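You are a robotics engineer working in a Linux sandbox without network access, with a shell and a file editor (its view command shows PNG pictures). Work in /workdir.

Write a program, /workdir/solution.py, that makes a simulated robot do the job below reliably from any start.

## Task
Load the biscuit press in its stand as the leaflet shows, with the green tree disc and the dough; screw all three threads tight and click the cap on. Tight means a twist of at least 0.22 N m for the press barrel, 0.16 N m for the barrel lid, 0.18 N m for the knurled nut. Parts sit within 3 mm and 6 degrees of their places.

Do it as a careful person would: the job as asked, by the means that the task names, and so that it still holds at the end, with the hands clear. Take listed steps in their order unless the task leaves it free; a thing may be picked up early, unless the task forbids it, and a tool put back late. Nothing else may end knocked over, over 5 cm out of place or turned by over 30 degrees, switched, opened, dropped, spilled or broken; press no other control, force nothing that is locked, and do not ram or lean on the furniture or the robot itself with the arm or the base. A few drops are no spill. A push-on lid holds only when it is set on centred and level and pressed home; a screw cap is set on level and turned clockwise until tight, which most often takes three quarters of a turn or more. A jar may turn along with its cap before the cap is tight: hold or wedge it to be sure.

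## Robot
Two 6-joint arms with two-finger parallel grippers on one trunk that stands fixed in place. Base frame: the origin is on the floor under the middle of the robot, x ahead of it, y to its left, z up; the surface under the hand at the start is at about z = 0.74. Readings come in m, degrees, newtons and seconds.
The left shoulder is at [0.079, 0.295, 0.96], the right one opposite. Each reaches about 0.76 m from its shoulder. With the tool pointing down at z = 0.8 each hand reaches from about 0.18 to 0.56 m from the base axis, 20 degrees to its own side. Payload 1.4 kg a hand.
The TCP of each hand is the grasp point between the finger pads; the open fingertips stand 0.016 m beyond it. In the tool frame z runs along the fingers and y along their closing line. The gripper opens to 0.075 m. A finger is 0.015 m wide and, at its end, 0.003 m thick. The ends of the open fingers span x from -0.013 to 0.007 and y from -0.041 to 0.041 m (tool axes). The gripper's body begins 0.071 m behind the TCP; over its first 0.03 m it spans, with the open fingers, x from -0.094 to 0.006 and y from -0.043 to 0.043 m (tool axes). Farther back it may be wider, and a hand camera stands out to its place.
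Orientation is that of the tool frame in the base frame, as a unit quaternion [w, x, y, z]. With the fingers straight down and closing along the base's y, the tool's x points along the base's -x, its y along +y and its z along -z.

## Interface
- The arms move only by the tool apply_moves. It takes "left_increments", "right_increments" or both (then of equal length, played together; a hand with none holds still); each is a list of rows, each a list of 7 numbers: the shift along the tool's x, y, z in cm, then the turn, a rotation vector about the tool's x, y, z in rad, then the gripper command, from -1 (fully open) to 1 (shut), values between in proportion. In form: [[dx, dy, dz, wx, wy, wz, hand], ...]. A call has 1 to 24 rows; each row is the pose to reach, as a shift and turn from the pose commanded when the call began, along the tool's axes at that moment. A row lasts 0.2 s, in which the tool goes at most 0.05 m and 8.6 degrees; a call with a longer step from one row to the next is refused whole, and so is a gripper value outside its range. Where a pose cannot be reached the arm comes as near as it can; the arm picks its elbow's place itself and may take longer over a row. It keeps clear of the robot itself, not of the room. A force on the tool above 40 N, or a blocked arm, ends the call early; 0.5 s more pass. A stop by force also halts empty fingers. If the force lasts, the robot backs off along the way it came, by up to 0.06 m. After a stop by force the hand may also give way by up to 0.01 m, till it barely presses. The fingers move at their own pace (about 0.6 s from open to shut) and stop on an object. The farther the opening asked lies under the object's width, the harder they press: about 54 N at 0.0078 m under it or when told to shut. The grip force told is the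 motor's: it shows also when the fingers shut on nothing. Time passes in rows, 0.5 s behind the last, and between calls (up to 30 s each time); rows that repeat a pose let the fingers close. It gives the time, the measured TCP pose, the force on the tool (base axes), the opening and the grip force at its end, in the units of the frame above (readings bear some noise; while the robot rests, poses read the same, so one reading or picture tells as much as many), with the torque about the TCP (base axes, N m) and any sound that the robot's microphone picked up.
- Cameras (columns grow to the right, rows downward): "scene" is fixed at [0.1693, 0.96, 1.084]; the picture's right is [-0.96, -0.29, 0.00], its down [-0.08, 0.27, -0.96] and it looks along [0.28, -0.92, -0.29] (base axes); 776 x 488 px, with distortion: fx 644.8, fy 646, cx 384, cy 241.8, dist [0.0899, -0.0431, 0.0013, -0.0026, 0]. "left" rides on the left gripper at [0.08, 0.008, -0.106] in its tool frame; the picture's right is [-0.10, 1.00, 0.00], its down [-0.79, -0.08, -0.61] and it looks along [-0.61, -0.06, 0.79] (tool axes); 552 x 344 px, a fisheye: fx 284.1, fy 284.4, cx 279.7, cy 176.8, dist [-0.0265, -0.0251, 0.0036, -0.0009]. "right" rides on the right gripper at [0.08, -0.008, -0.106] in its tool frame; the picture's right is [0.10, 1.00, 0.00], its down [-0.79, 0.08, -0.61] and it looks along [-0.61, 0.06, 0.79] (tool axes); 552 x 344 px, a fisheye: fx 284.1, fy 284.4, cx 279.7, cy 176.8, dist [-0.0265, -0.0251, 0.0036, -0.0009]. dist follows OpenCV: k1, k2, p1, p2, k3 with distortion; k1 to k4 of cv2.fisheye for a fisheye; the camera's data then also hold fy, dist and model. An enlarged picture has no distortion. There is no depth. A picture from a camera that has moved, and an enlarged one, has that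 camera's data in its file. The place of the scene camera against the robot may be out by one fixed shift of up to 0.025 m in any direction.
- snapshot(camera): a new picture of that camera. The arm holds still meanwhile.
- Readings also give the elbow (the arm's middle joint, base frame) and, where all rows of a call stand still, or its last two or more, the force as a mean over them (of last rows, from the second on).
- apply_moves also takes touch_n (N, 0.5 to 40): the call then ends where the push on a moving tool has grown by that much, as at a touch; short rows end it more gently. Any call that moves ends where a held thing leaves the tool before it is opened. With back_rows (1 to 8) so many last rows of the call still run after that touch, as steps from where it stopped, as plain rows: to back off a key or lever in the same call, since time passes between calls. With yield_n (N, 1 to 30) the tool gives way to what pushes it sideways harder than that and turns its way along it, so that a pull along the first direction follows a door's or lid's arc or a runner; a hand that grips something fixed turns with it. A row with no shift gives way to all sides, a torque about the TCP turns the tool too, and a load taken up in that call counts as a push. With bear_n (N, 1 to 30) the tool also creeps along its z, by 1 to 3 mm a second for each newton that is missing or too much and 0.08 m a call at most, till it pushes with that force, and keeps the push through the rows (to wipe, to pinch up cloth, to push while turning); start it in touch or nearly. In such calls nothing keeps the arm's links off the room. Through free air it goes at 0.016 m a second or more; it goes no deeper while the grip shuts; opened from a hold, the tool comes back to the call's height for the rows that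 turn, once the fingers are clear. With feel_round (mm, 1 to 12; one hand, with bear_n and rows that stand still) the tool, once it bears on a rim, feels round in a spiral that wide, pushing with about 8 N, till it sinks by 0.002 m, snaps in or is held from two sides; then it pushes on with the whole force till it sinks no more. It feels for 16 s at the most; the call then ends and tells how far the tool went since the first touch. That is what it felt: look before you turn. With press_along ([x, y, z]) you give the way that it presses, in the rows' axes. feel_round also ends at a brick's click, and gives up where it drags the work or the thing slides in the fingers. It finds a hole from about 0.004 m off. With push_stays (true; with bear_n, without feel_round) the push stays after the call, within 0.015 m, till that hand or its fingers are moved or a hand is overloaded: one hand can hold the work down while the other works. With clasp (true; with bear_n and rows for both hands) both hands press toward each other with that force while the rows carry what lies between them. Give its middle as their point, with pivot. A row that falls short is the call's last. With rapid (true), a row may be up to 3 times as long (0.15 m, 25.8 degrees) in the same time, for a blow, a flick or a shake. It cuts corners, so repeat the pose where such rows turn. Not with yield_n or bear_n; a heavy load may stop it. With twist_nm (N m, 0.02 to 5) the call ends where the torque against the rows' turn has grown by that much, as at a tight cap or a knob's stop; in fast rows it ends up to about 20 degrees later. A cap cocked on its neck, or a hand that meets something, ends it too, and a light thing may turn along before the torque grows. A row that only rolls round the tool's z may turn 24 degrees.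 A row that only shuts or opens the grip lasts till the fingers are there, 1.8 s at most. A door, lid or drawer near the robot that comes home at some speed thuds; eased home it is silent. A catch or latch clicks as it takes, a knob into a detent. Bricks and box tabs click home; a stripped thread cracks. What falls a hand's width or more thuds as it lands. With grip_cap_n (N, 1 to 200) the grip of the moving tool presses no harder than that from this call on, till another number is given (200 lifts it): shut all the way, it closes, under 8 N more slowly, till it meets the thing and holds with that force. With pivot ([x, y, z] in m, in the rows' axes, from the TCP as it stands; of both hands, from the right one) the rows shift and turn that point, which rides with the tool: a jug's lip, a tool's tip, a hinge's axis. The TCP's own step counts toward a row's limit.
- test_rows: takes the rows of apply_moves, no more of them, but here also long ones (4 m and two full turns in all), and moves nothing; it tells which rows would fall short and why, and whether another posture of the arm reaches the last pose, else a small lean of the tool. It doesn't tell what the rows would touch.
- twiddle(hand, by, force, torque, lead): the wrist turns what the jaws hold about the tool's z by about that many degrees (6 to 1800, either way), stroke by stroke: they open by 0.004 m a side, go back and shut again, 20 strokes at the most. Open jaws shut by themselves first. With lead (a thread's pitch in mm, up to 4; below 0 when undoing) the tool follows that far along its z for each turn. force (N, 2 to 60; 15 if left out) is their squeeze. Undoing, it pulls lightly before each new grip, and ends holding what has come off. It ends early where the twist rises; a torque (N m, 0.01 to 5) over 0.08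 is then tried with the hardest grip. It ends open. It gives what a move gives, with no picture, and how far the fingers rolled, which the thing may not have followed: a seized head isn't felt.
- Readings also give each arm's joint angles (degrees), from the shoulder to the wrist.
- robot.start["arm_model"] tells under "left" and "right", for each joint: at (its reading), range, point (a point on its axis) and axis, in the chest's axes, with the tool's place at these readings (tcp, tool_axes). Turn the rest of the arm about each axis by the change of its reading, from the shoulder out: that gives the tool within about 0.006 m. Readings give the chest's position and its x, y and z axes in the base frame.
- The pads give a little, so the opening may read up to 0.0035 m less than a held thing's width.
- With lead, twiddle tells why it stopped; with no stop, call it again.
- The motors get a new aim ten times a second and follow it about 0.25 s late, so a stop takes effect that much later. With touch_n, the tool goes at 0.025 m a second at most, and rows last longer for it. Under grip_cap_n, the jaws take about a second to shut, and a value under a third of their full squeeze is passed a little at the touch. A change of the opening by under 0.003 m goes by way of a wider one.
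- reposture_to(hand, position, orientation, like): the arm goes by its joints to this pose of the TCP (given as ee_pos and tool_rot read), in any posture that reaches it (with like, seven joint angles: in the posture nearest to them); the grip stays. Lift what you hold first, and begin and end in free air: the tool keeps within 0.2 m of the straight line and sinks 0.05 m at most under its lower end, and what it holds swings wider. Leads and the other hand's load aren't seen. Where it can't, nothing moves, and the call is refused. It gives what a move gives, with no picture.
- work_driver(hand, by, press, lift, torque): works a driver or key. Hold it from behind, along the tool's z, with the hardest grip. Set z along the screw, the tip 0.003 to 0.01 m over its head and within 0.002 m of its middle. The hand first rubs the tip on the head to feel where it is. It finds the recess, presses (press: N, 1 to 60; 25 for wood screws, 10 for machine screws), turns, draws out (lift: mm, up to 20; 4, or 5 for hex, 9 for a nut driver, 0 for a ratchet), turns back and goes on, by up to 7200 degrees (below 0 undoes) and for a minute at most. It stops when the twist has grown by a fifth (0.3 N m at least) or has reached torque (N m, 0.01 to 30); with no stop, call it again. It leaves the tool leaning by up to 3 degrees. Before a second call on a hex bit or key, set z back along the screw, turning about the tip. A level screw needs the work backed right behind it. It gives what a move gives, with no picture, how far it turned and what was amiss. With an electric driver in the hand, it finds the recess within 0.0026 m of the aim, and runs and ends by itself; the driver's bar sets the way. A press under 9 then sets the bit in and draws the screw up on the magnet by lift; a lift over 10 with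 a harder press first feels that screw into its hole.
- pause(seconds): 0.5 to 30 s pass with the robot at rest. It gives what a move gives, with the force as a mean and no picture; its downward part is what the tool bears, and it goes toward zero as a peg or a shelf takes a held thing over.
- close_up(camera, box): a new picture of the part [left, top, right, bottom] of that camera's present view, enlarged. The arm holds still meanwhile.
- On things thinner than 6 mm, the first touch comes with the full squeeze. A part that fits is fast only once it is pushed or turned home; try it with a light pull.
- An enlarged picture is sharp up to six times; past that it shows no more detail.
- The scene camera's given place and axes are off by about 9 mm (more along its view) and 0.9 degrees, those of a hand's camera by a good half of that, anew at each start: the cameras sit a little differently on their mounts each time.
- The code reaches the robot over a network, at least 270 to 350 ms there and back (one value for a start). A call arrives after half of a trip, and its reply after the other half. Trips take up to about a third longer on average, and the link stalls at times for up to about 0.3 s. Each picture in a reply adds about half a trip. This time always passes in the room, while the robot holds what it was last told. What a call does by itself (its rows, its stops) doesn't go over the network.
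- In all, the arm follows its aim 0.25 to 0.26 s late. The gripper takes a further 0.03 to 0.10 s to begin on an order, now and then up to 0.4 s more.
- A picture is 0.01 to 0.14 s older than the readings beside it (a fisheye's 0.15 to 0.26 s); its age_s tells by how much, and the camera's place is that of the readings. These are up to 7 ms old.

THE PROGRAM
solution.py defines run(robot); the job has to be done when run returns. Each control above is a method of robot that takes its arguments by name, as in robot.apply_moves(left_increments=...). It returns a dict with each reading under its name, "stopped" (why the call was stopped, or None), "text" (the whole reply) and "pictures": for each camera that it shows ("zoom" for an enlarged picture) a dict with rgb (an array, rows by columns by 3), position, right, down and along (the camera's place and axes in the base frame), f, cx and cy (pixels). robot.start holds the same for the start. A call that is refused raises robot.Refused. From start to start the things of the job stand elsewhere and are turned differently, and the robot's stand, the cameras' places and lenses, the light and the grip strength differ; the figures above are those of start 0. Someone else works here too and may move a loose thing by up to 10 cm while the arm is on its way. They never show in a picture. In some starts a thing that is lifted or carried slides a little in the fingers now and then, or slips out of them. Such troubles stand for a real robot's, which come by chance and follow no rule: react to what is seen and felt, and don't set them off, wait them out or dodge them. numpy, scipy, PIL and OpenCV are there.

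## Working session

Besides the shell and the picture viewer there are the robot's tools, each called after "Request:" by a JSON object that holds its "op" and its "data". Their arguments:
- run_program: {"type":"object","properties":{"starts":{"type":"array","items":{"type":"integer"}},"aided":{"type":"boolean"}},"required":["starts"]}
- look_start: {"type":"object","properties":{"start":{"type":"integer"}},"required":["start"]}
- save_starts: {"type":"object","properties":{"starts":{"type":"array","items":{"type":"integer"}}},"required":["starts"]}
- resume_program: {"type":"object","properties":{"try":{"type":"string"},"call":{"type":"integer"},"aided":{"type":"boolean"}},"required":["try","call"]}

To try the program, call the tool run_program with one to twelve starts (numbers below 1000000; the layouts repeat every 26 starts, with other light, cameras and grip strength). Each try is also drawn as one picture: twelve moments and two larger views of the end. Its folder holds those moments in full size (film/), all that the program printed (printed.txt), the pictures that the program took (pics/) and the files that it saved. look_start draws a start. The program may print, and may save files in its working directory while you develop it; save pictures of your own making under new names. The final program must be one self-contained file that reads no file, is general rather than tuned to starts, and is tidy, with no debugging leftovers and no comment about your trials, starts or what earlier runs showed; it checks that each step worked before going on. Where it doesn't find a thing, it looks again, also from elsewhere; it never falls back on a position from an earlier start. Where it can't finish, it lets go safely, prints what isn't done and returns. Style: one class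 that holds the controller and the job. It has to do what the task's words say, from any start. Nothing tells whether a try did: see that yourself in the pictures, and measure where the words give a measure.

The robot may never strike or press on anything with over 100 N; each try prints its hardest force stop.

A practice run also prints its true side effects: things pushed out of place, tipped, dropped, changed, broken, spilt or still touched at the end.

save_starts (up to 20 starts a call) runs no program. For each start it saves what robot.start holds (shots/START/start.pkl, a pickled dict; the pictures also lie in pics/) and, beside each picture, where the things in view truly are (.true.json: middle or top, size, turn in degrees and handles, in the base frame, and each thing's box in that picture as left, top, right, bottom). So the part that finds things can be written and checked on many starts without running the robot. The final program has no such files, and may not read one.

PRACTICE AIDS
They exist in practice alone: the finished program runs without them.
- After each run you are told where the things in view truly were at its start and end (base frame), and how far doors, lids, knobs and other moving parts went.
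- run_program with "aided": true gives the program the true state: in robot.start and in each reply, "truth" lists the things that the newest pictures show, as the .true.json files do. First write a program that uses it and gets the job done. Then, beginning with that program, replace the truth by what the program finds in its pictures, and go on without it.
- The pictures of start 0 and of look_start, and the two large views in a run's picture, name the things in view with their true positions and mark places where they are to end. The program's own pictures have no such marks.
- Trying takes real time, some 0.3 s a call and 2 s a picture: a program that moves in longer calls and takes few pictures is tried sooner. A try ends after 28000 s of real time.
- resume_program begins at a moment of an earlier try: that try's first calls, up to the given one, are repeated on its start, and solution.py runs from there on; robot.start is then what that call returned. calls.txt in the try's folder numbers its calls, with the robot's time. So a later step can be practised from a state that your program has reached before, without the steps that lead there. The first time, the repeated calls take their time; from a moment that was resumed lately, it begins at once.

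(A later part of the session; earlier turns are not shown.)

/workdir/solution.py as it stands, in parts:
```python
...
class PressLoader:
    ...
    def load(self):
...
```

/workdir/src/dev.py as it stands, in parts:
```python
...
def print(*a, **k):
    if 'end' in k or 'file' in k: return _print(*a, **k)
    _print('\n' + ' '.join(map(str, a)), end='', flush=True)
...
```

```bash
cd /workdir; cp solution.py old/solution_060.py; cp -r src old/src_060; ls runs/060_start500 runs/060_start500/film; ls runs/060_start500/pics | wc -l; head -c 1500 runs/060_start500/calls.txt; cat c64.py
```

```text
runs/060_start500:
calls.txt
film
film.png
pics
printed.txt
solution.py

runs/060_start500/film:
00_0s.png
01_40s.png
02_92s.png
03_139s.png
04_224s.png
05_339s.png
06_531s.png
07_727s.png
08_895s.png
09_1065s.png
10_1313s.png
11_1477s.png
376
1 1.7 s pause
2 2.0 s snapshot
3 2.4 s snapshot
4 5.4 s apply_moves
5 8.0 s apply_moves
6 9.4 s apply_moves
7 9.7 s close_up
8 11.1 s apply_moves
9 11.4 s close_up
10 12.8 s apply_moves
11 13.1 s snapshot
12 13.7 s close_up
13 16.3 s apply_moves
14 16.6 s close_up
15 20.7 s apply_moves
16 20.9 s close_up
17 25.8 s apply_moves
18 26.1 s close_up
19 29.6 s apply_moves
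20 29.9 s close_up
21 33.9 s apply_moves
22 34.2 s snapshot
23 34.8 s close_up
24 35.9 s close_up
25 37.1 s close_up
26 38.1 s close_up
27 38.8 s close_up
28 39.8 s close_up
29 41.2 s close_up
30 42.0 s close_up
31 43.6 s close_up
32 47.7 s apply_moves
33 48.0 s snapshot
34 49.0 s close_up
35 50.4 s close_up
36 52.5 s close_up
37 53.8 s close_up
38 59.2 s apply_moves
39 59.5 s snapshot
40 64.2 s apply_moves
41 67.2 s apply_moves
42 68.7 s apply_moves
43 69.0 s close_up
44 70.4 s apply_moves
45 70.7 s close_up
46 72.1 s apply_moves
47 74.3 s apply_moves
48 74.6 s close_up
49 79.8 s apply_moves
50 80.1 s close_up
51 85.3 s apply_moves
52 85.6 s close_up
53 88.3 s apply_moves
54 88.6 s close_up
55 92.3 s apply_moves
56 92.5 s snapshot
57 96.5 s apply_moves
58 96.8 s snapshot
59 101.1 s apply_moves
60 101.4 s snapshot
61 106.4 s apply_moves
62 109.0 s apply_moves
63 109.3 s close_up
64 110.1 s snapshot
65 113.5 s apply_moves
66 113.9 s close_up
67 115.3 s apply_moves
68 117.3 s apply_moves
69 117.6 s close_up
70 119.4 s apply_moves
71 122.2 s apply_moves
72 124.0 s apply_moves
73 126.2 s apply_moves
74 129.8 s apply_m"""relative thread angles (barrel-ring, lid-barrel, nut-lid, bar-stand) after each step"""
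import glob,pickle,sys,re
for r in sorted((r for p in sys.argv[1:] for r in glob.glob('runs/%s*'%p)),key=lambda r:int(r.split('start')[1])%26):
    c={m[0]:int(m[1]) for m in re.findall(r'checkpoint (\w+) call (\d+)',open(r+'/log.txt').read())}
    if 'cap' not in c: continue
    fs=sorted(glob.glob(r+'/d/0*.pkl'))
    def at(n): return pickle.load(open([f for f in fs if int(f[-8:-4])<=n][-1],'rb'))['truth']
    def rel(n,a,b): t=at(n);return int(t[a]['yaw']-t[b]['yaw'])%360
    s=int(r.split('start')[1])
    print(s%26,s,'B',*[rel(c[k],'barrel','ring') for k in('dough','bar','cap')],'L',*[rel(c[k],'lid','barrel') for k in('bar','cap')],'N',rel(c['cap'],'nut','lid'),'bar',rel(c['cap'],'bar','stand')%180-90)
```

View /workdir/runs/060_start500/film.png

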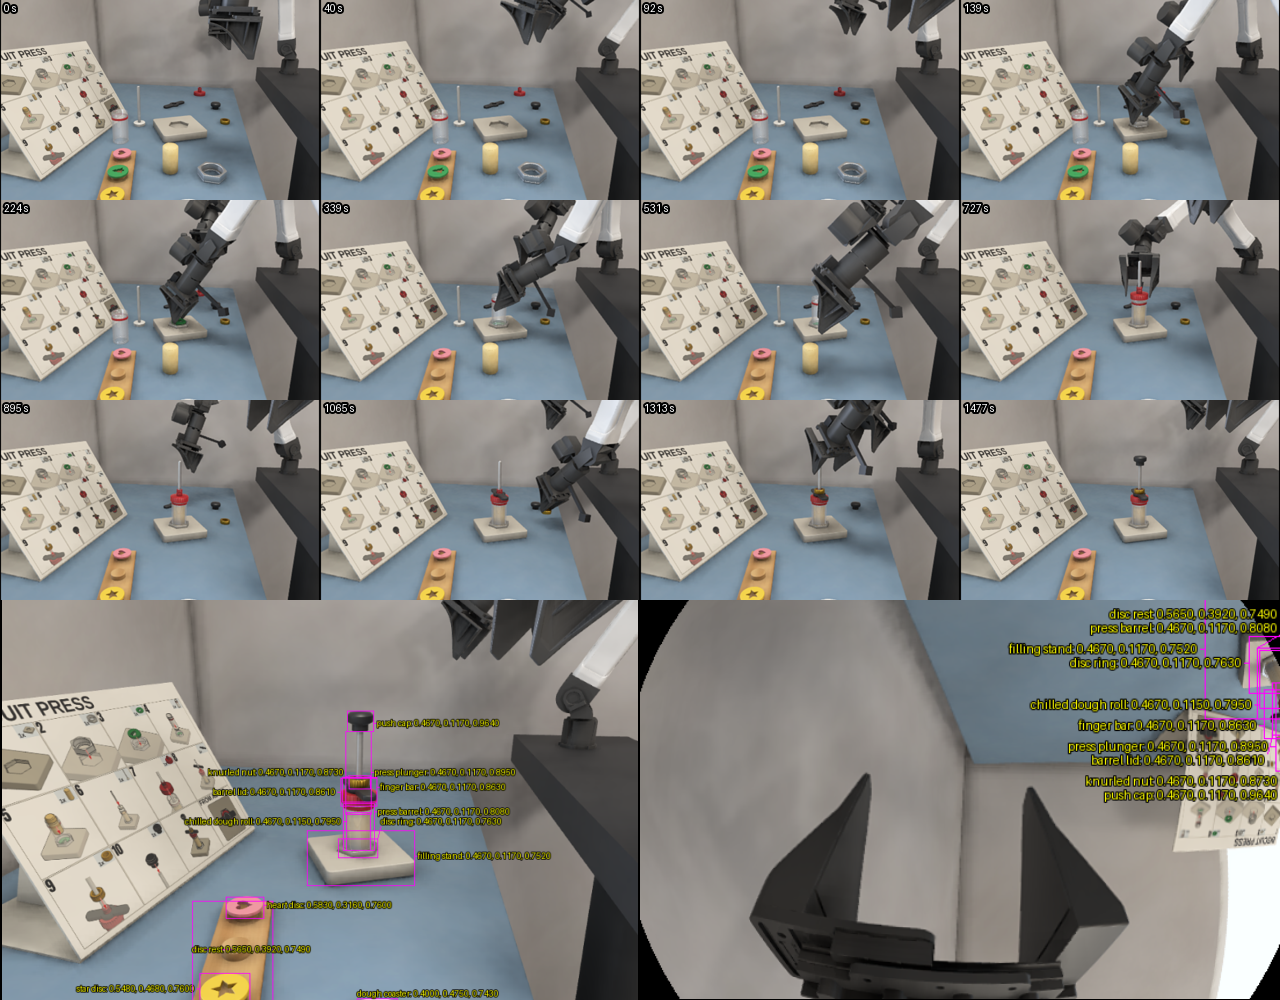

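Request:
{"op": "run_program", "data": {"starts": [512,513,514,515,516,517,518,519,520,521,522,524]}}

```text
start 512: the program ran to its end; ended at 1393 s after 644 calls; force stops 0; side effects: none; picture: runs/061_start512/film.png
truly, at the start (base frame, m): filling stand middle [0.362, 0.1, 0.752], turned -176.0 degrees; disc ring middle [0.444, -0.086, 0.749], turned 61.0 degrees; tree disc middle [0.591, 0.113, 0.76], turned -95.0 degrees; chilled dough roll middle [0.313, 0.284, 0.772], turned 35.0 degrees; press plunger middle [0.474, 0.006, 0.807], turned 97.0 degrees; finger bar middle [0.376, -0.477, 0.744], turned -150.0 degrees; press barrel middle [0.491, 0.191, 0.785], turned -27.0 degrees; barrel lid middle [0.639, -0.303, 0.757], turned 89.0 degrees; knurled nut middle [0.511, -0.303, 0.746], turned -47.0 degrees; push cap middle [0.649, -0.1, 0.753], turned -5.0 degrees; dough coaster middle [0.4, 0.275, 0.743], turned -90.0 degrees; heart disc middle [0.584, 0.036, 0.76], turned -95.0 degrees; star disc middle [0.597, 0.191, 0.76], turned -95.0 degrees; disc rest middle [0.591, 0.113, 0.749], turned -95.0 degrees
truly, at the end (base frame, m): filling stand middle [0.362, 0.1, 0.752], turned -177.0 degrees; disc ring middle [0.362, 0.1, 0.763], turned 121.0 degrees; tree disc middle [0.363, 0.1, 0.76], turned -119.0 degrees; chilled dough roll middle [0.363, 0.102, 0.795], turned 24.0 degrees; press plunger middle [0.363, 0.1, 0.895], turned 112.0 degrees; finger bar middle [0.363, 0.101, 0.863], turned -87.0 degrees; press barrel middle [0.362, 0.1, 0.808], turned 113.0 degrees; barrel lid middle [0.362, 0.1, 0.861], turned -61.0 degrees; knurled nut middle [0.362, 0.1, 0.873], turned 10.0 degrees; push cap middle [0.363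, 0.1, 0.964], turned 47.0 degrees; dough coaster middle [0.4, 0.275, 0.743], turned -90.0 degrees
The press is loaded, its three threads are tight and the cap has clicked on.

start 513: the program ran to its end; ended at 1464 s after 676 calls; force stops 0; side effects: none; picture: runs/061_start513/film.png
truly, at the start (base frame, m): filling stand middle [0.388, 0.042, 0.752], turned 102.0 degrees; disc ring middle [0.392, 0.225, 0.749], turned 47.0 degrees; tree disc middle [0.574, 0.248, 0.76], turned -83.0 degrees; chilled dough roll middle [0.439, 0.451, 0.758], turned -30.0 degrees; press plunger middle [0.302, -0.157, 0.807], turned -160.0 degrees; finger bar middle [0.407, -0.279, 0.744], turned -131.0 degrees; press barrel middle [0.301, 0.201, 0.785], turned -64.0 degrees; barrel lid middle [0.593, -0.01, 0.757], turned -164.0 degrees; knurled nut middle [0.315, -0.25, 0.746], turned 163.0 degrees; push cap middle [0.468, -0.145, 0.753], turned -154.0 degrees; dough coaster middle [0.392, 0.371, 0.743], turned -75.0 degrees; heart disc middle [0.583, 0.17, 0.76], turned -83.0 degrees; disc rest middle [0.574, 0.248, 0.749], turned -83.0 degrees; star disc middle [0.565, 0.325, 0.76], turned -83.0 degrees
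truly, at the end (base frame, m): filling stand middle [0.388, 0.042, 0.752], turned 102.0 degrees; disc ring middle [0.389, 0.042, 0.763], turned 42.0 degrees; tree disc middle [0.389, 0.043, 0.76], turned -83.0 degrees; chilled dough roll middle [0.387, 0.041, 0.795], turned 148.0 degrees; press plunger middle [0.389, 0.042, 0.895], turned -137.0 degrees; finger bar middle [0.389, 0.041, 0.863], turned -166.0 degrees; press barrel middle [0.389, 0.042, 0.808], turned 84.0 degrees; barrel lid middle [0.389, 0.042, 0.861], turned 38.0 degrees; knurled nut middle [0.389, 0.042, 0.873], turned -173.0 degrees; push cap middle [0.389, 0.042, 0.964], turned -129.0 degrees; dough coaster middle [0.392, 0.371, 0.743], turned -75.0 degrees; star disc middle [0.565, 0.325, 0.76], turned -83.0 degrees; disc rest middle [0.574, 0.248, 0.749], turned -83.0 degrees
Trying again: the nut is not where it was.
The press is loaded, its three threads are tight and the cap has clicked on.

start 514: the program ran to its end; ended at 1448 s after 666 calls; force stops 0; side effects: none; picture: runs/061_start514/film.png
truly, at the start (base frame, m): filling stand middle [0.459, -0.099, 0.752], turned -176.0 degrees; disc ring middle [0.364, 0.044, 0.749], turned -66.0 degrees; tree disc middle [0.57, 0.16, 0.76], turned -90.0 degrees; chilled dough roll middle [0.493, 0.33, 0.772], turned 112.0 degrees; press plunger middle [0.314, -0.141, 0.807], turned -30.0 degrees; finger bar middle [0.377, -0.459, 0.744], turned -55.0 degrees; press barrel middle [0.476, 0.047, 0.785], turned -158.0 degrees; barrel lid middle [0.428, -0.266, 0.757], turned 145.0 degrees; knurled nut middle [0.319, -0.253, 0.746], turned 78.0 degrees; push cap middle [0.407, -0.341, 0.753], turned 175.0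 degrees; dough coaster middle [0.4, 0.275, 0.743], turned -90.0 degrees; star disc middle [0.57, 0.238, 0.76], turned -90.0 degrees; heart disc middle [0.57, 0.082, 0.76], turned -90.0 degrees
truly, at the end (base frame, m): filling stand middle [0.458, -0.098, 0.752], turned -177.0 degrees; disc ring middle [0.458, -0.098, 0.763], turned -60.0 degrees; tree disc middle [0.458, -0.097, 0.76], turned -96.0 degrees; chilled dough roll middle [0.46, -0.098, 0.795], turned 56.0 degrees; press plunger middle [0.459, -0.098, 0.895], turned -19.0 degrees; finger bar middle [0.459, -0.098, 0.863], turned 93.0 degrees; press barrel middle [0.458, -0.098, 0.808], turned -10.0 degrees; barrel lid middle [0.458, -0.098, 0.861], turned -35.0 degrees; knurled nut middle [0.458, -0.098, 0.873], turned 63.0 degrees; push cap middle [0.459, -0.098, 0.964], turned -153.0 degrees; dough coaster middle [0.4, 0.275, 0.743], turned -90.0 degrees; star disc middle [0.57, 0.238, 0.76], turned -90.0 degrees
The press is loaded, its three threads are tight and the cap has clicked on.

start 515: the program ran to its end; ended at 1580 s after 739 calls; force stops 0; side effects: none; picture: runs/061_start515/film.png
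truly, at the start (base frame, m): filling stand middle [0.6, -0.064, 0.752], turned -97.0 degrees; disc ring middle [0.343, 0.071, 0.749], turned 178.0 degrees; tree disc middle [0.501, 0.171, 0.76], turned -94.0 degrees; chilled dough roll middle [0.656, 0.157, 0.772], turned 101.0 degrees; press plunger middle [0.323, -0.109, 0.807], turned 69.0 degrees; finger bar middle [0.518, -0.356, 0.744], turned 7.0 degrees; press barrel middle [0.362, 0.372, 0.785], turned 113.0 degrees; barrel lid middle [0.472, -0.009, 0.757], turned 4.0 degrees; knurled nut middle [0.352, -0.448, 0.746], turned 9.0 degrees; push cap middle [0.626, -0.343, 0.753], turned 124.0 degrees; heart disc middle [0.495, 0.093, 0.76], turned -94.0 degrees; dough coaster middle [0.4, 0.275, 0.743], turned -90.0 degrees; disc rest middle [0.501, 0.171, 0.749], turned -94.0 degrees; star disc middle [0.506, 0.249, 0.76], turned -94.0 degrees
truly, at the end (base frame, m): filling stand middle [0.6, -0.064, 0.752], turned -97.0 degrees; disc ring middle [0.6, -0.064, 0.763], turned 140.0 degrees; tree disc middle [0.6, -0.063, 0.76], turned -126.0 degrees; chilled dough roll middle [0.601, -0.065, 0.795], turned 73.0 degrees; press plunger middle [0.6, -0.064, 0.895], turned 81.0 degrees; finger bar middle [0.6, -0.063, 0.863], turned -5.0 degrees; press barrel middle [0.6, -0.064, 0.808], turned -169.0 degrees; barrel lid middle [0.6, -0.064, 0.861], turned 170.0 degrees; knurled nut middle [0.6, -0.064, 0.873], turned 66.0 degrees; push cap middle [0.6, -0.064, 0.964], turned 146.0 degrees; dough coaster middle [0.4, 0.275, 0.743], turned -90.0 degrees; star disc middle [0.506, 0.249, 0.76], turned -94.0 degrees; disc rest middle [0.501, 0.171, 0.749], turned -94.0 degrees; heart disc middle [0.495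, 0.093, 0.76], turned -94.0 degrees
The press is loaded, its three threads are tight and the cap has clicked on.

start 516: the program ran to its end; ended at 1370 s after 619 calls; force stops 0; side effects: none; picture: runs/061_start516/film.png
truly, at the start (base frame, m): filling stand middle [0.405, -0.061, 0.752], turned 72.0 degrees; disc ring middle [0.444, 0.172, 0.749], turned 20.0 degrees; tree disc middle [0.579, 0.194, 0.76], turned -95.0 degrees; chilled dough roll middle [0.338, 0.324, 0.772], turned 160.0 degrees; press plunger middle [0.669, 0.057, 0.807], turned -31.0 degrees; finger bar middle [0.425, -0.381, 0.744], turned -50.0 degrees; press barrel middle [0.559, -0.014, 0.785], turned -102.0 degrees; barrel lid middle [0.555, -0.472, 0.757], turned 82.0 degrees; knurled nut middle [0.365, -0.27, 0.746], turned 155.0 degrees; push cap middle [0.554, -0.214, 0.753], turned 69.0 degrees; dough coaster middle [0.4, 0.275, 0.743], turned -90.0 degrees; heart disc middle [0.572, 0.116, 0.76], turned -95.0 degrees; disc rest middle [0.579, 0.194, 0.749], turned -95.0 degrees; star disc middle [0.586, 0.272, 0.76], turned -95.0 degrees
truly, at the end (base frame, m): filling stand middle [0.404, -0.061, 0.752], turned 71.0 degrees; disc ring middle [0.404, -0.061, 0.763], turned -50.0 degrees; tree disc middle [0.404, -0.06, 0.76], turned -99.0 degrees; chilled dough roll middle [0.405, -0.061, 0.795], turned 138.0 degrees; press plunger middle [0.404, -0.061, 0.895], turned -58.0 degrees; finger bar middle [0.405, -0.06, 0.863], turned -18.0 degrees; press barrel middle [0.404, -0.061, 0.808], turned 46.0 degrees; barrel lid middle [0.404, -0.061, 0.861], turned -48.0 degrees; knurled nut middle [0.404, -0.061, 0.873], turned 160.0 degrees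; push cap middle [0.404, -0.061, 0.964], turned 101.0 degrees; dough coaster middle [0.4, 0.275, 0.743], turned -90.0 degrees; star disc middle [0.586, 0.272, 0.76], turned -95.0 degrees
The press is loaded, its three threads are tight and the cap has clicked on.

start 517: the program ran to its end; ended at 1566 s after 712 calls; force stops 0; side effects: none; picture: runs/061_start517/film.png
truly, at the start (base frame, m): filling stand middle [0.387, 0.12, 0.752], turned 7.0 degrees; disc ring middle [0.22, 0.244, 0.749], turned -165.0 degrees; tree disc middle [0.41, 0.347, 0.76], turned -101.0 degrees; chilled dough roll middle [0.316, 0.297, 0.758], turned 39.0 degrees; press plunger middle [0.468, -0.233, 0.807], turned -20.0 degrees; finger bar middle [0.388, -0.061, 0.744], turned 70.0 degrees; press barrel middle [0.316, 0.237, 0.785], turned 2.0 degrees; barrel lid middle [0.257, 0.051, 0.757], turned -92.0 degrees; knurled nut middle [0.587, -0.227, 0.746], turned -133.0 degrees; push cap middle [0.228, -0.088, 0.753], turned 142.0 degrees; heart disc middle [0.395, 0.271, 0.76], turned -101.0 degrees; disc rest middle [0.41, 0.347, 0.749], turned -101.0 degrees; dough coaster middle [0.258, 0.38, 0.743], turned -113.0 degrees; star disc middle [0.425, 0.424, 0.76], turned -101.0 degrees; biscuit press leaflet middle [0.66, 0.213, 0.873], turned -99.0 degrees
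truly, at the end (base frame, m): filling stand middle [0.387, 0.12, 0.752], turned 6.0 degrees; disc ring middle [0.387, 0.12, 0.763], turned -116.0 degrees; tree disc middle [0.387, 0.118, 0.76], turned -145.0 degrees; chilled dough roll middle [0.385, 0.119, 0.795], turned -76.0 degrees; press plunger middle [0.386, 0.12, 0.895], turned 28.0 degrees; finger bar middle [0.387, 0.12, 0.863], turned 96.0 degrees; press barrel middle [0.387, 0.12, 0.808], turned 155.0 degrees; barrel lid middle [0.387, 0.12, 0.861], turned 141.0 degrees; knurled nut middle [0.387, 0.12, 0.873], turned -86.0 degrees; push cap middle [0.386, 0.12, 0.964], turned -101.0 degrees; dough coaster middle [0.258, 0.38, 0.743], turned -113.0 degrees; heart disc middle [0.395, 0.271, 0.76], turned -101.0 degrees; star disc middle [0.425, 0.424, 0.76], turned -101.0 degrees; disc rest middle [0.41, 0.347, 0.749], turned -101.0 degrees; biscuit press leaflet middle [0.66, 0.213, 0.873], turned -99.0 degrees
The press is loaded, its three threads are tight and the cap has clicked on.

start 518: the program ran to its end; ended at 1748 s after 781 calls; force stops 0; side effects: none; picture: runs/061_start518/film.png
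truly, at the start (base frame, m): filling stand middle [0.634, 0.028, 0.752], turned 34.0 degrees; disc ring middle [0.431, -0.069, 0.749], turned 37.0 degrees; tree disc middle [0.659, 0.283, 0.76], turned -110.0 degrees; chilled dough roll middle [0.531, 0.445, 0.772], turned 172.0 degrees; press plunger middle [0.463, 0.125, 0.807], turned -102.0 degrees; finger bar middle [0.672, -0.389, 0.744], turned -39.0 degrees; press barrel middle [0.392, 0.225, 0.785], turned 14.0 degrees; barrel lid middle [0.376, -0.171, 0.757], turned 10.0 degrees; knurled nut middle [0.452, -0.203, 0.746], turned 63.0 degrees; push cap middle [0.385, -0.29, 0.753], turned 115.0 degrees; dough coaster middle [0.45, 0.375, 0.743], turned -90.0 degrees; heart disc middle [0.632, 0.209, 0.76], turned -110.0 degrees; disc rest middle [0.659, 0.283, 0.749], turned -110.0 degrees; star disc middle [0.685, 0.356, 0.76], turned -110.0 degrees
truly, at the end (base frame, m): filling stand middle [0.633, 0.028, 0.752], turned 34.0 degrees; disc ring middle [0.633, 0.028, 0.763], turned 31.0 degrees; chilled dough roll middle [0.635, 0.027, 0.795], turned 129.0 degrees; press plunger middle [0.634, 0.028, 0.895], turned -100.0 degrees; finger bar middle [0.633, 0.028, 0.863], turned -54.0 degrees; press barrel middle [0.633, 0.028, 0.808], turned 143.0 degrees; barrel lid middle [0.633, 0.028, 0.861], turned -139.0 degrees; knurled nut middle [0.633, 0.028, 0.873], turned 71.0 degrees; push cap middle [0.634, 0.028, 0.964], turned 149.0 degrees; dough coaster middle [0.45, 0.375, 0.743], turned -90.0 degrees
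The press is loaded, its three threads are tight and the cap has clicked on.

start 519: the program ran to its end; ended at 1611 s after 731 calls; force stops 0; side effects: none; picture: runs/061_start519/film.png
truly, at the start (base frame, m): filling stand middle [0.543, 0.035, 0.752], turned -133.0 degrees; disc ring middle [0.375, 0.113, 0.749], turned -58.0 degrees; tree disc middle [0.598, 0.315, 0.76], turned -73.0 degrees; chilled dough roll middle [0.386, 0.261, 0.772], turned -76.0 degrees; press plunger middle [0.29, -0.238, 0.807], turned -110.0 degrees; finger bar middle [0.548, -0.229, 0.744], turned 16.0 degrees; press barrel middle [0.3, 0.239, 0.785], turned 60.0 degrees; barrel lid middle [0.332, -0.041, 0.757], turned -116.0 degrees; knurled nut middle [0.507, -0.311, 0.746], turned -149.0 degrees; push cap middle [0.381, -0.125, 0.753], turned 96.0 degrees; dough coaster middle [0.35, 0.425, 0.743], turned -90.0 degrees; heart disc middle [0.621, 0.241, 0.76], turned -73.0 degrees; disc rest middle [0.598, 0.315, 0.749], turned -73.0 degrees; star disc middle [0.575, 0.39, 0.76], turned -73.0 degrees
truly, at the end (base frame, m): filling stand middle [0.543, 0.035, 0.752], turned -133.0 degrees; disc ring middle [0.543, 0.035, 0.763], turned -76.0 degrees; tree disc middle [0.543, 0.035, 0.76], turned -77.0 degrees; chilled dough roll middle [0.541, 0.035, 0.795], turned -102.0 degrees; press plunger middle [0.543, 0.036, 0.895], turned -63.0 degrees; finger bar middle [0.543, 0.035, 0.863], turned -46.0 degrees; press barrel middle [0.543, 0.035, 0.808], turned -165.0 degrees; barrel lid middle [0.543, 0.035, 0.861], turned 85.0 degrees; knurled nut middle [0.543, 0.035, 0.873], turned -158.0 degrees; push cap middle [0.543, 0.036,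 0.964], turned 122.0 degrees; dough coaster middle [0.35, 0.425, 0.743], turned -90.0 degrees; star disc middle [0.575, 0.39, 0.76], turned -73.0 degrees; disc rest middle [0.598, 0.315, 0.749], turned -73.0 degrees
Trying again: the barrel is not where it was.
The press is loaded, its three threads are tight and the cap has clicked on.

start 520: the program ran to its end; ended at 1499 s after 657 calls; force stops 0; side effects: none; picture: runs/061_start520/film.png
truly, at the start (base frame, m): filling stand middle [0.421, 0.078, 0.752], turned 164.0 degrees; disc ring middle [0.31, 0.33, 0.749], turned -86.0 degrees; tree disc middle [0.523, 0.338, 0.76], turned -80.0 degrees; chilled dough roll middle [0.489, 0.523, 0.772], turned -20.0 degrees; press plunger middle [0.366, -0.205, 0.807], turned -42.0 degrees; finger bar middle [0.523, -0.134, 0.744], turned -121.0 degrees; press barrel middle [0.377, 0.243, 0.785], turned -148.0 degrees; barrel lid middle [0.592, 0.155, 0.757], turned -73.0 degrees; knurled nut middle [0.287, -0.14, 0.746], turned -178.0 degrees; push cap middle [0.37, -0.078, 0.753], turned -21.0 degrees; heart disc middle [0.536, 0.261, 0.76], turned -80.0 degrees; disc rest middle [0.523, 0.338, 0.749], turned -80.0 degrees; star disc middle [0.51, 0.415, 0.76], turned -80.0 degrees; dough coaster middle [0.35, 0.475, 0.743], turned -90.0 degrees
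truly, at the end (base frame, m): filling stand middle [0.421, 0.079, 0.752], turned 164.0 degrees; disc ring middle [0.421, 0.079, 0.763], turned -139.0 degrees; tree disc middle [0.422, 0.078, 0.76], turned -107.0 degrees; chilled dough roll middle [0.421, 0.08, 0.795], turned -87.0 degrees; press plunger middle [0.422, 0.079, 0.895], turned -10.0 degrees; finger bar middle [0.421, 0.079, 0.863], turned -108.0 degrees; press barrel middle [0.421, 0.079, 0.808], turned 2.0 degrees; barrel lid middle [0.421, 0.079, 0.861], turned 99.0 degrees; knurled nut middle [0.421, 0.079, 0.873], turned 170.0 degrees; push cap middle [0.422, 0.079, 0.964], turned 4.0 degrees; dough coaster middle [0.35, 0.475, 0.743], turned -90.0 degrees; star disc middle [0.51, 0.415, 0.76], turned -80.0 degrees; disc rest middle [0.523, 0.338, 0.749], turned -80.0 degrees; heart disc middle [0.536, 0.261, 0.76], turned -80.0 degrees
The press is loaded, its three threads are tight and the cap has clicked on.

start 521: the program ran to its end; ended at 1515 s after 661 calls; force stops 0; side effects: none; picture: runs/061_start521/film.png
truly, at the start (base frame, m): filling stand middle [0.392, 0.04, 0.752], turned 68.0 degrees; disc ring middle [0.661, 0.14, 0.749], turned -2.0 degrees; tree disc middle [0.57, 0.311, 0.76], turned -96.0 degrees; chilled dough roll middle [0.353, 0.415, 0.758], turned -146.0 degrees; press plunger middle [0.47, -0.084, 0.807], turned -177.0 degrees; finger bar middle [0.642, 0.017, 0.744], turned 114.0 degrees; press barrel middle [0.546, 0.138, 0.785], turned 150.0 degrees; barrel lid middle [0.546, 0.01, 0.757], turned 119.0 degrees; knurled nut middle [0.49, -0.38, 0.746], turned 164.0 degrees; push cap middle [0.548, -0.153, 0.753], turned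 -25.0 degrees; dough coaster middle [0.413, 0.333, 0.743], turned -124.0 degrees; heart disc middle [0.562, 0.234, 0.76], turned -96.0 degrees; disc rest middle [0.57, 0.311, 0.749], turned -96.0 degrees; star disc middle [0.577, 0.389, 0.76], turned -96.0 degrees
truly, at the end (base frame, m): filling stand middle [0.392, 0.041, 0.752], turned 67.0 degrees; disc ring middle [0.392, 0.04, 0.763], turned -54.0 degrees; tree disc middle [0.392, 0.042, 0.76], turned -176.0 degrees; chilled dough roll middle [0.391, 0.038, 0.795], turned -135.0 degrees; press plunger middle [0.392, 0.04, 0.895], turned -155.0 degrees; finger bar middle [0.392, 0.041, 0.863], turned 158.0 degrees; press barrel middle [0.392, 0.04, 0.808], turned -67.0 degrees; barrel lid middle [0.392, 0.04, 0.861], turned -64.0 degrees; knurled nut middle [0.392, 0.04, 0.873], turned 177.0 degrees; push cap middle [0.392, 0.04, 0.964], turned 10.0 degrees; dough coaster middle [0.413, 0.333, 0.743], turned -124.0 degrees; star disc middle [0.577, 0.389, 0.76], turned -96.0 degrees; disc rest middle [0.57, 0.311, 0.749], turned -96.0 degrees; heart disc middle [0.562, 0.234, 0.76], turned -96.0 degrees
The press is loaded, its three threads are tight and the cap has clicked on.

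start 522: the program ran to its end; ended at 1582 s after 687 calls; force stops 0; side effects: none; picture: runs/061_start522/film.png
truly, at the start (base frame, m): filling stand middle [0.559, -0.082, 0.752], turned 12.0 degrees; disc ring middle [0.291, 0.077, 0.749], turned 6.0 degrees; tree disc middle [0.565, 0.187, 0.76], turned -95.0 degrees; chilled dough roll middle [0.283, 0.298, 0.778], turned -143.0 degrees; press plunger middle [0.594, -0.222, 0.807], turned -138.0 degrees; finger bar middle [0.38, 0.0, 0.744], turned -10.0 degrees; press barrel middle [0.452, 0.214, 0.785], turned -92.0 degrees; barrel lid middle [0.36, -0.142, 0.757], turned 153.0 degrees; knurled nut middle [0.387, -0.389, 0.746], turned 168.0 degrees; push cap middle [0.453, -0.213, 0.753], turned -80.0 degrees; dough coaster middle [0.322, 0.298, 0.743], turned -74.0 degrees; heart disc middle [0.558, 0.109, 0.76], turned -95.0 degrees; disc rest middle [0.565, 0.187, 0.749], turned -95.0 degrees; star disc middle [0.572, 0.265, 0.76], turned -95.0 degrees
truly, at the end (base frame, m): filling stand middle [0.559, -0.082, 0.752], turned 11.0 degrees; disc ring middle [0.559, -0.082, 0.763], turned -51.0 degrees; tree disc middle [0.559, -0.082, 0.76], turned -82.0 degrees; chilled dough roll middle [0.56, -0.084, 0.795], turned 169.0 degrees; press plunger middle [0.56, -0.082, 0.895], turned -117.0 degrees; finger bar middle [0.559, -0.082, 0.863], turned -78.0 degrees; press barrel middle [0.559, -0.082, 0.808], turned 46.0 degrees; barrel lid middle [0.559, -0.082, 0.861], turned -7.0 degrees; knurled nut middle [0.559, -0.082, 0.873], turned -144.0 degrees; push cap middle [0.56, -0.082, 0.964], turned -70.0 degrees; dough coaster middle [0.322, 0.298, 0.743], turned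 -74.0 degrees; star disc middle [0.572, 0.265, 0.76], turned -95.0 degrees; disc rest middle [0.565, 0.187, 0.749], turned -95.0 degrees
The press is loaded, its three threads are tight and the cap has clicked on.

start 524: the program ran to its end; ended at 1558 s after 694 calls; force stops 0; side effects: none; picture: runs/061_start524/film.png
truly, at the start (base frame, m): filling stand middle [0.499, 0.074, 0.752], turned 48.0 degrees; disc ring middle [0.251, -0.029, 0.749], turned 4.0 degrees; tree disc middle [0.281, 0.238, 0.76], turned -32.0 degrees; chilled dough roll middle [0.272, 0.086, 0.772], turned -119.0 degrees; press plunger middle [0.473, -0.075, 0.807], turned 147.0 degrees; finger bar middle [0.596, -0.271, 0.744], turned 131.0 degrees; press barrel middle [0.502, 0.24, 0.785], turned -72.0 degrees; barrel lid middle [0.595, -0.111, 0.757], turned -161.0 degrees; knurled nut middle [0.693, -0.012, 0.746], turned -111.0 degrees; push cap middle [0.755, -0.137, 0.753], turned -9.0 degrees; heart disc middle [0.347, 0.196, 0.76], turned -32.0 degrees; disc rest middle [0.281, 0.238, 0.749], turned -32.0 degrees; star disc middle [0.216, 0.28, 0.76], turned -32.0 degrees; dough coaster middle [0.159, 0.194, 0.743], turned -45.0 degrees; biscuit press leaflet middle [0.762, 0.231, 0.873], turned -42.0 degrees
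truly, at the end (base frame, m): filling stand middle [0.499, 0.074, 0.752], turned 48.0 degrees; disc ring middle [0.499, 0.074, 0.763], turned -74.0 degrees; tree disc middle [0.499, 0.075, 0.76], turned -76.0 degrees; chilled dough roll middle [0.501, 0.075, 0.795], turned -152.0 degrees; press plunger middle [0.5, 0.074, 0.895], turned 160.0 degrees; finger bar middle [0.5, 0.074, 0.863], turned 139.0 degrees; press barrel middle [0.499, 0.074, 0.808], turned 68.0 degrees; barrel lid middle [0.499, 0.074, 0.861], turned 35.0 degrees; knurled nut middle [0.499, 0.074, 0.873], turned -101.0 degrees; push cap middle [0.499, 0.074, 0.964], turned 19.0 degrees; star disc middle [0.216, 0.28, 0.76], turned -32.0 degrees; disc rest middle [0.281, 0.238, 0.749], turned -32.0 degrees; heart disc middle [0.347, 0.196, 0.76], turned -32.0 degrees; dough coaster middle [0.159, 0.194, 0.743], turned -45.0 degrees
The press is loaded, its three threads are tight and the cap has clicked on.
```

```bash
cd /workdir; cmp solution.py old/solution_060.py && echo same; python3 - <<'EOF'
import glob,re,pickle,numpy as np,cv2,collections
c=collections.Counter();v=[]
for r in sorted(glob.glob('runs/05[0-9]_start*')):
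    fs=sorted(glob.glob(r+'/d/0*.pkl'))
    if not fs: continue
    t=pickle.load(open(fs[-1],'rb'))['truth']
    if 'dough' in t and 'barrel' in t:
        d=np.round((np.array(t['dough']['centre'])-t['barrel']['centre'])[:2]*1e3)
        if abs(d).max()<10: c[tuple(sorted(abs(d).astype(int).tolist()))]+=1; v.append((d**2).sum())
print(sorted(c.items()), 'rms less rounding %.2f'%np.sqrt(np.mean(v)-4/12))
rows=[]
for r in ('060_start500','060_start502','061_start518','060_start504'):
    fs=sorted(glob.glob('runs/%s/pics/*.png'%r),key=lambda f:int(re.findall(r'/(\d+)_',f)[-1]));g=[]
    for f in fs:
        if 'zoom' not in f: continue
        im=cv2.imread(f).astype(int);h,w=im.shape[:2];m=im[h//3:2*h//3,w//3:2*w//3]
        if ((m[...,1]>1.3*m[...,2])&(m[...,1]>1.15*m[...,0])&(m[...,1]>50)).mean()>0.01: g.append(f)
    print(r,[x.split('/')[-1] for x in g[-12:]])
    rows.append(np.hstack([cv2.resize(cv2.imread(f),(230,230)) for f in g[-12::2]]))
cv2.imwrite('v/discs.png',np.vstack(rows))
EOF
```

```text
same
[((0, 0), 6), ((0, 1), 11), ((0, 2), 16), ((1, 1), 23), ((1, 2), 14), ((1, 3), 2)] rms less rounding 1.61
060_start500 ['136_zoom.png', '142_zoom.png', '143_zoom.png', '147_zoom.png', '148_zoom.png', '151_zoom.png', '152_zoom.png', '156_zoom.png', '157_zoom.png', '190_zoom.png', '195_zoom.png', '198_zoom.png']
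060_start502 ['128_zoom.png', '134_zoom.png', '135_zoom.png', '137_zoom.png', '138_zoom.png', '141_zoom.png', '142_zoom.png', '146_zoom.png', '147_zoom.png', '167_zoom.png', '172_zoom.png', '175_zoom.png']
061_start518 ['136_zoom.png', '140_zoom.png', '146_zoom.png', '152_zoom.png', '153_zoom.png', '159_zoom.png', '160_zoom.png', '162_zoom.png', '163_zoom.png', '168_zoom.png', '191_zoom.png', '197_zoom.png']
060_start504 ['150_zoom.png', '158_zoom.png', '163_zoom.png', '165_zoom.png', '167_zoom.png', '168_zoom.png', '170_zoom.png', '171_zoom.png', '176_zoom.png', '177_zoom.png', '201_zoom.png', '204_zoom.png']
```

View /workdir/v/discs.png

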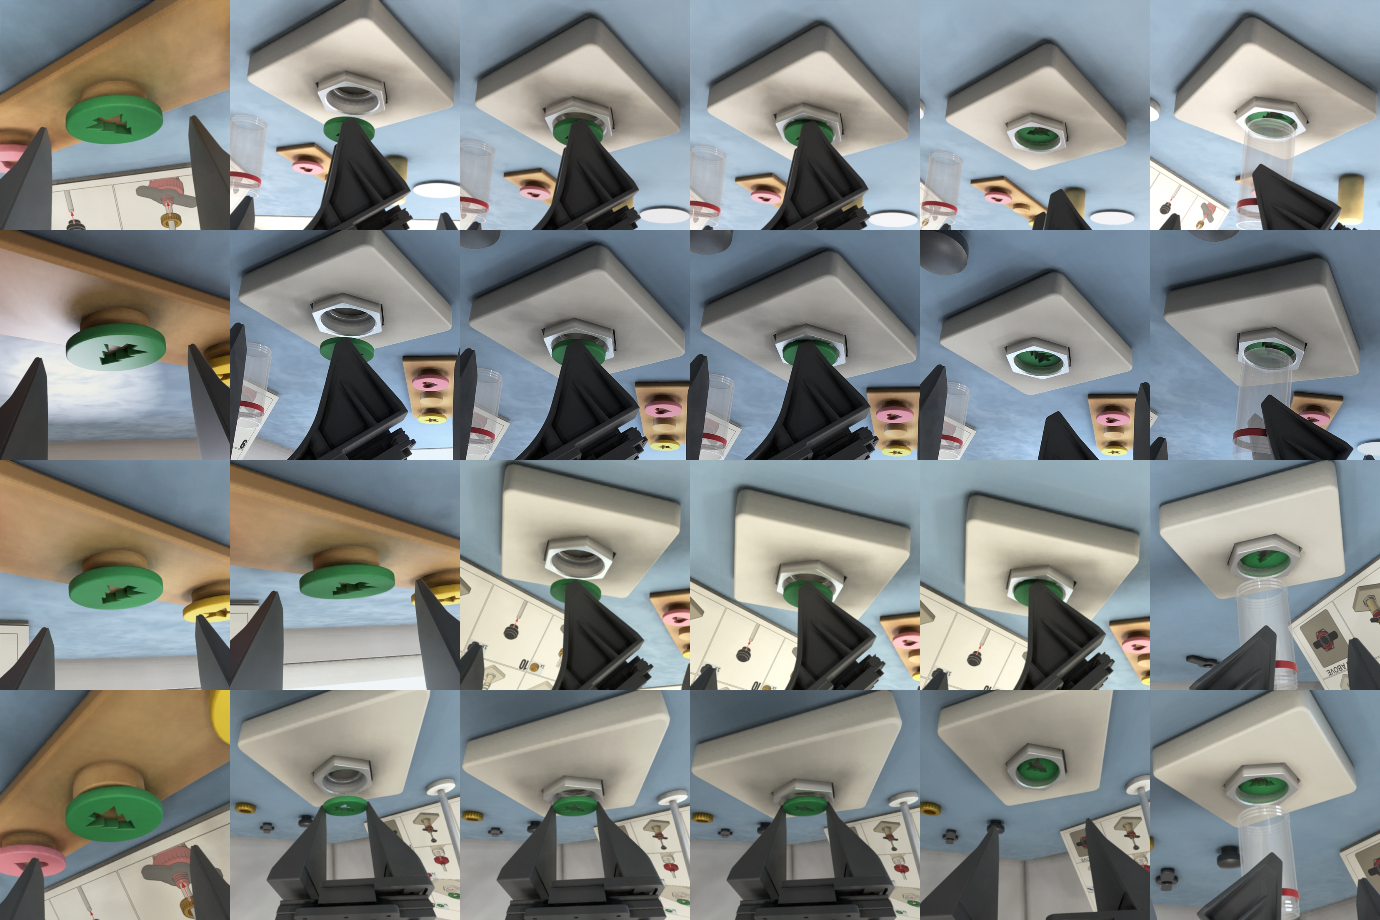

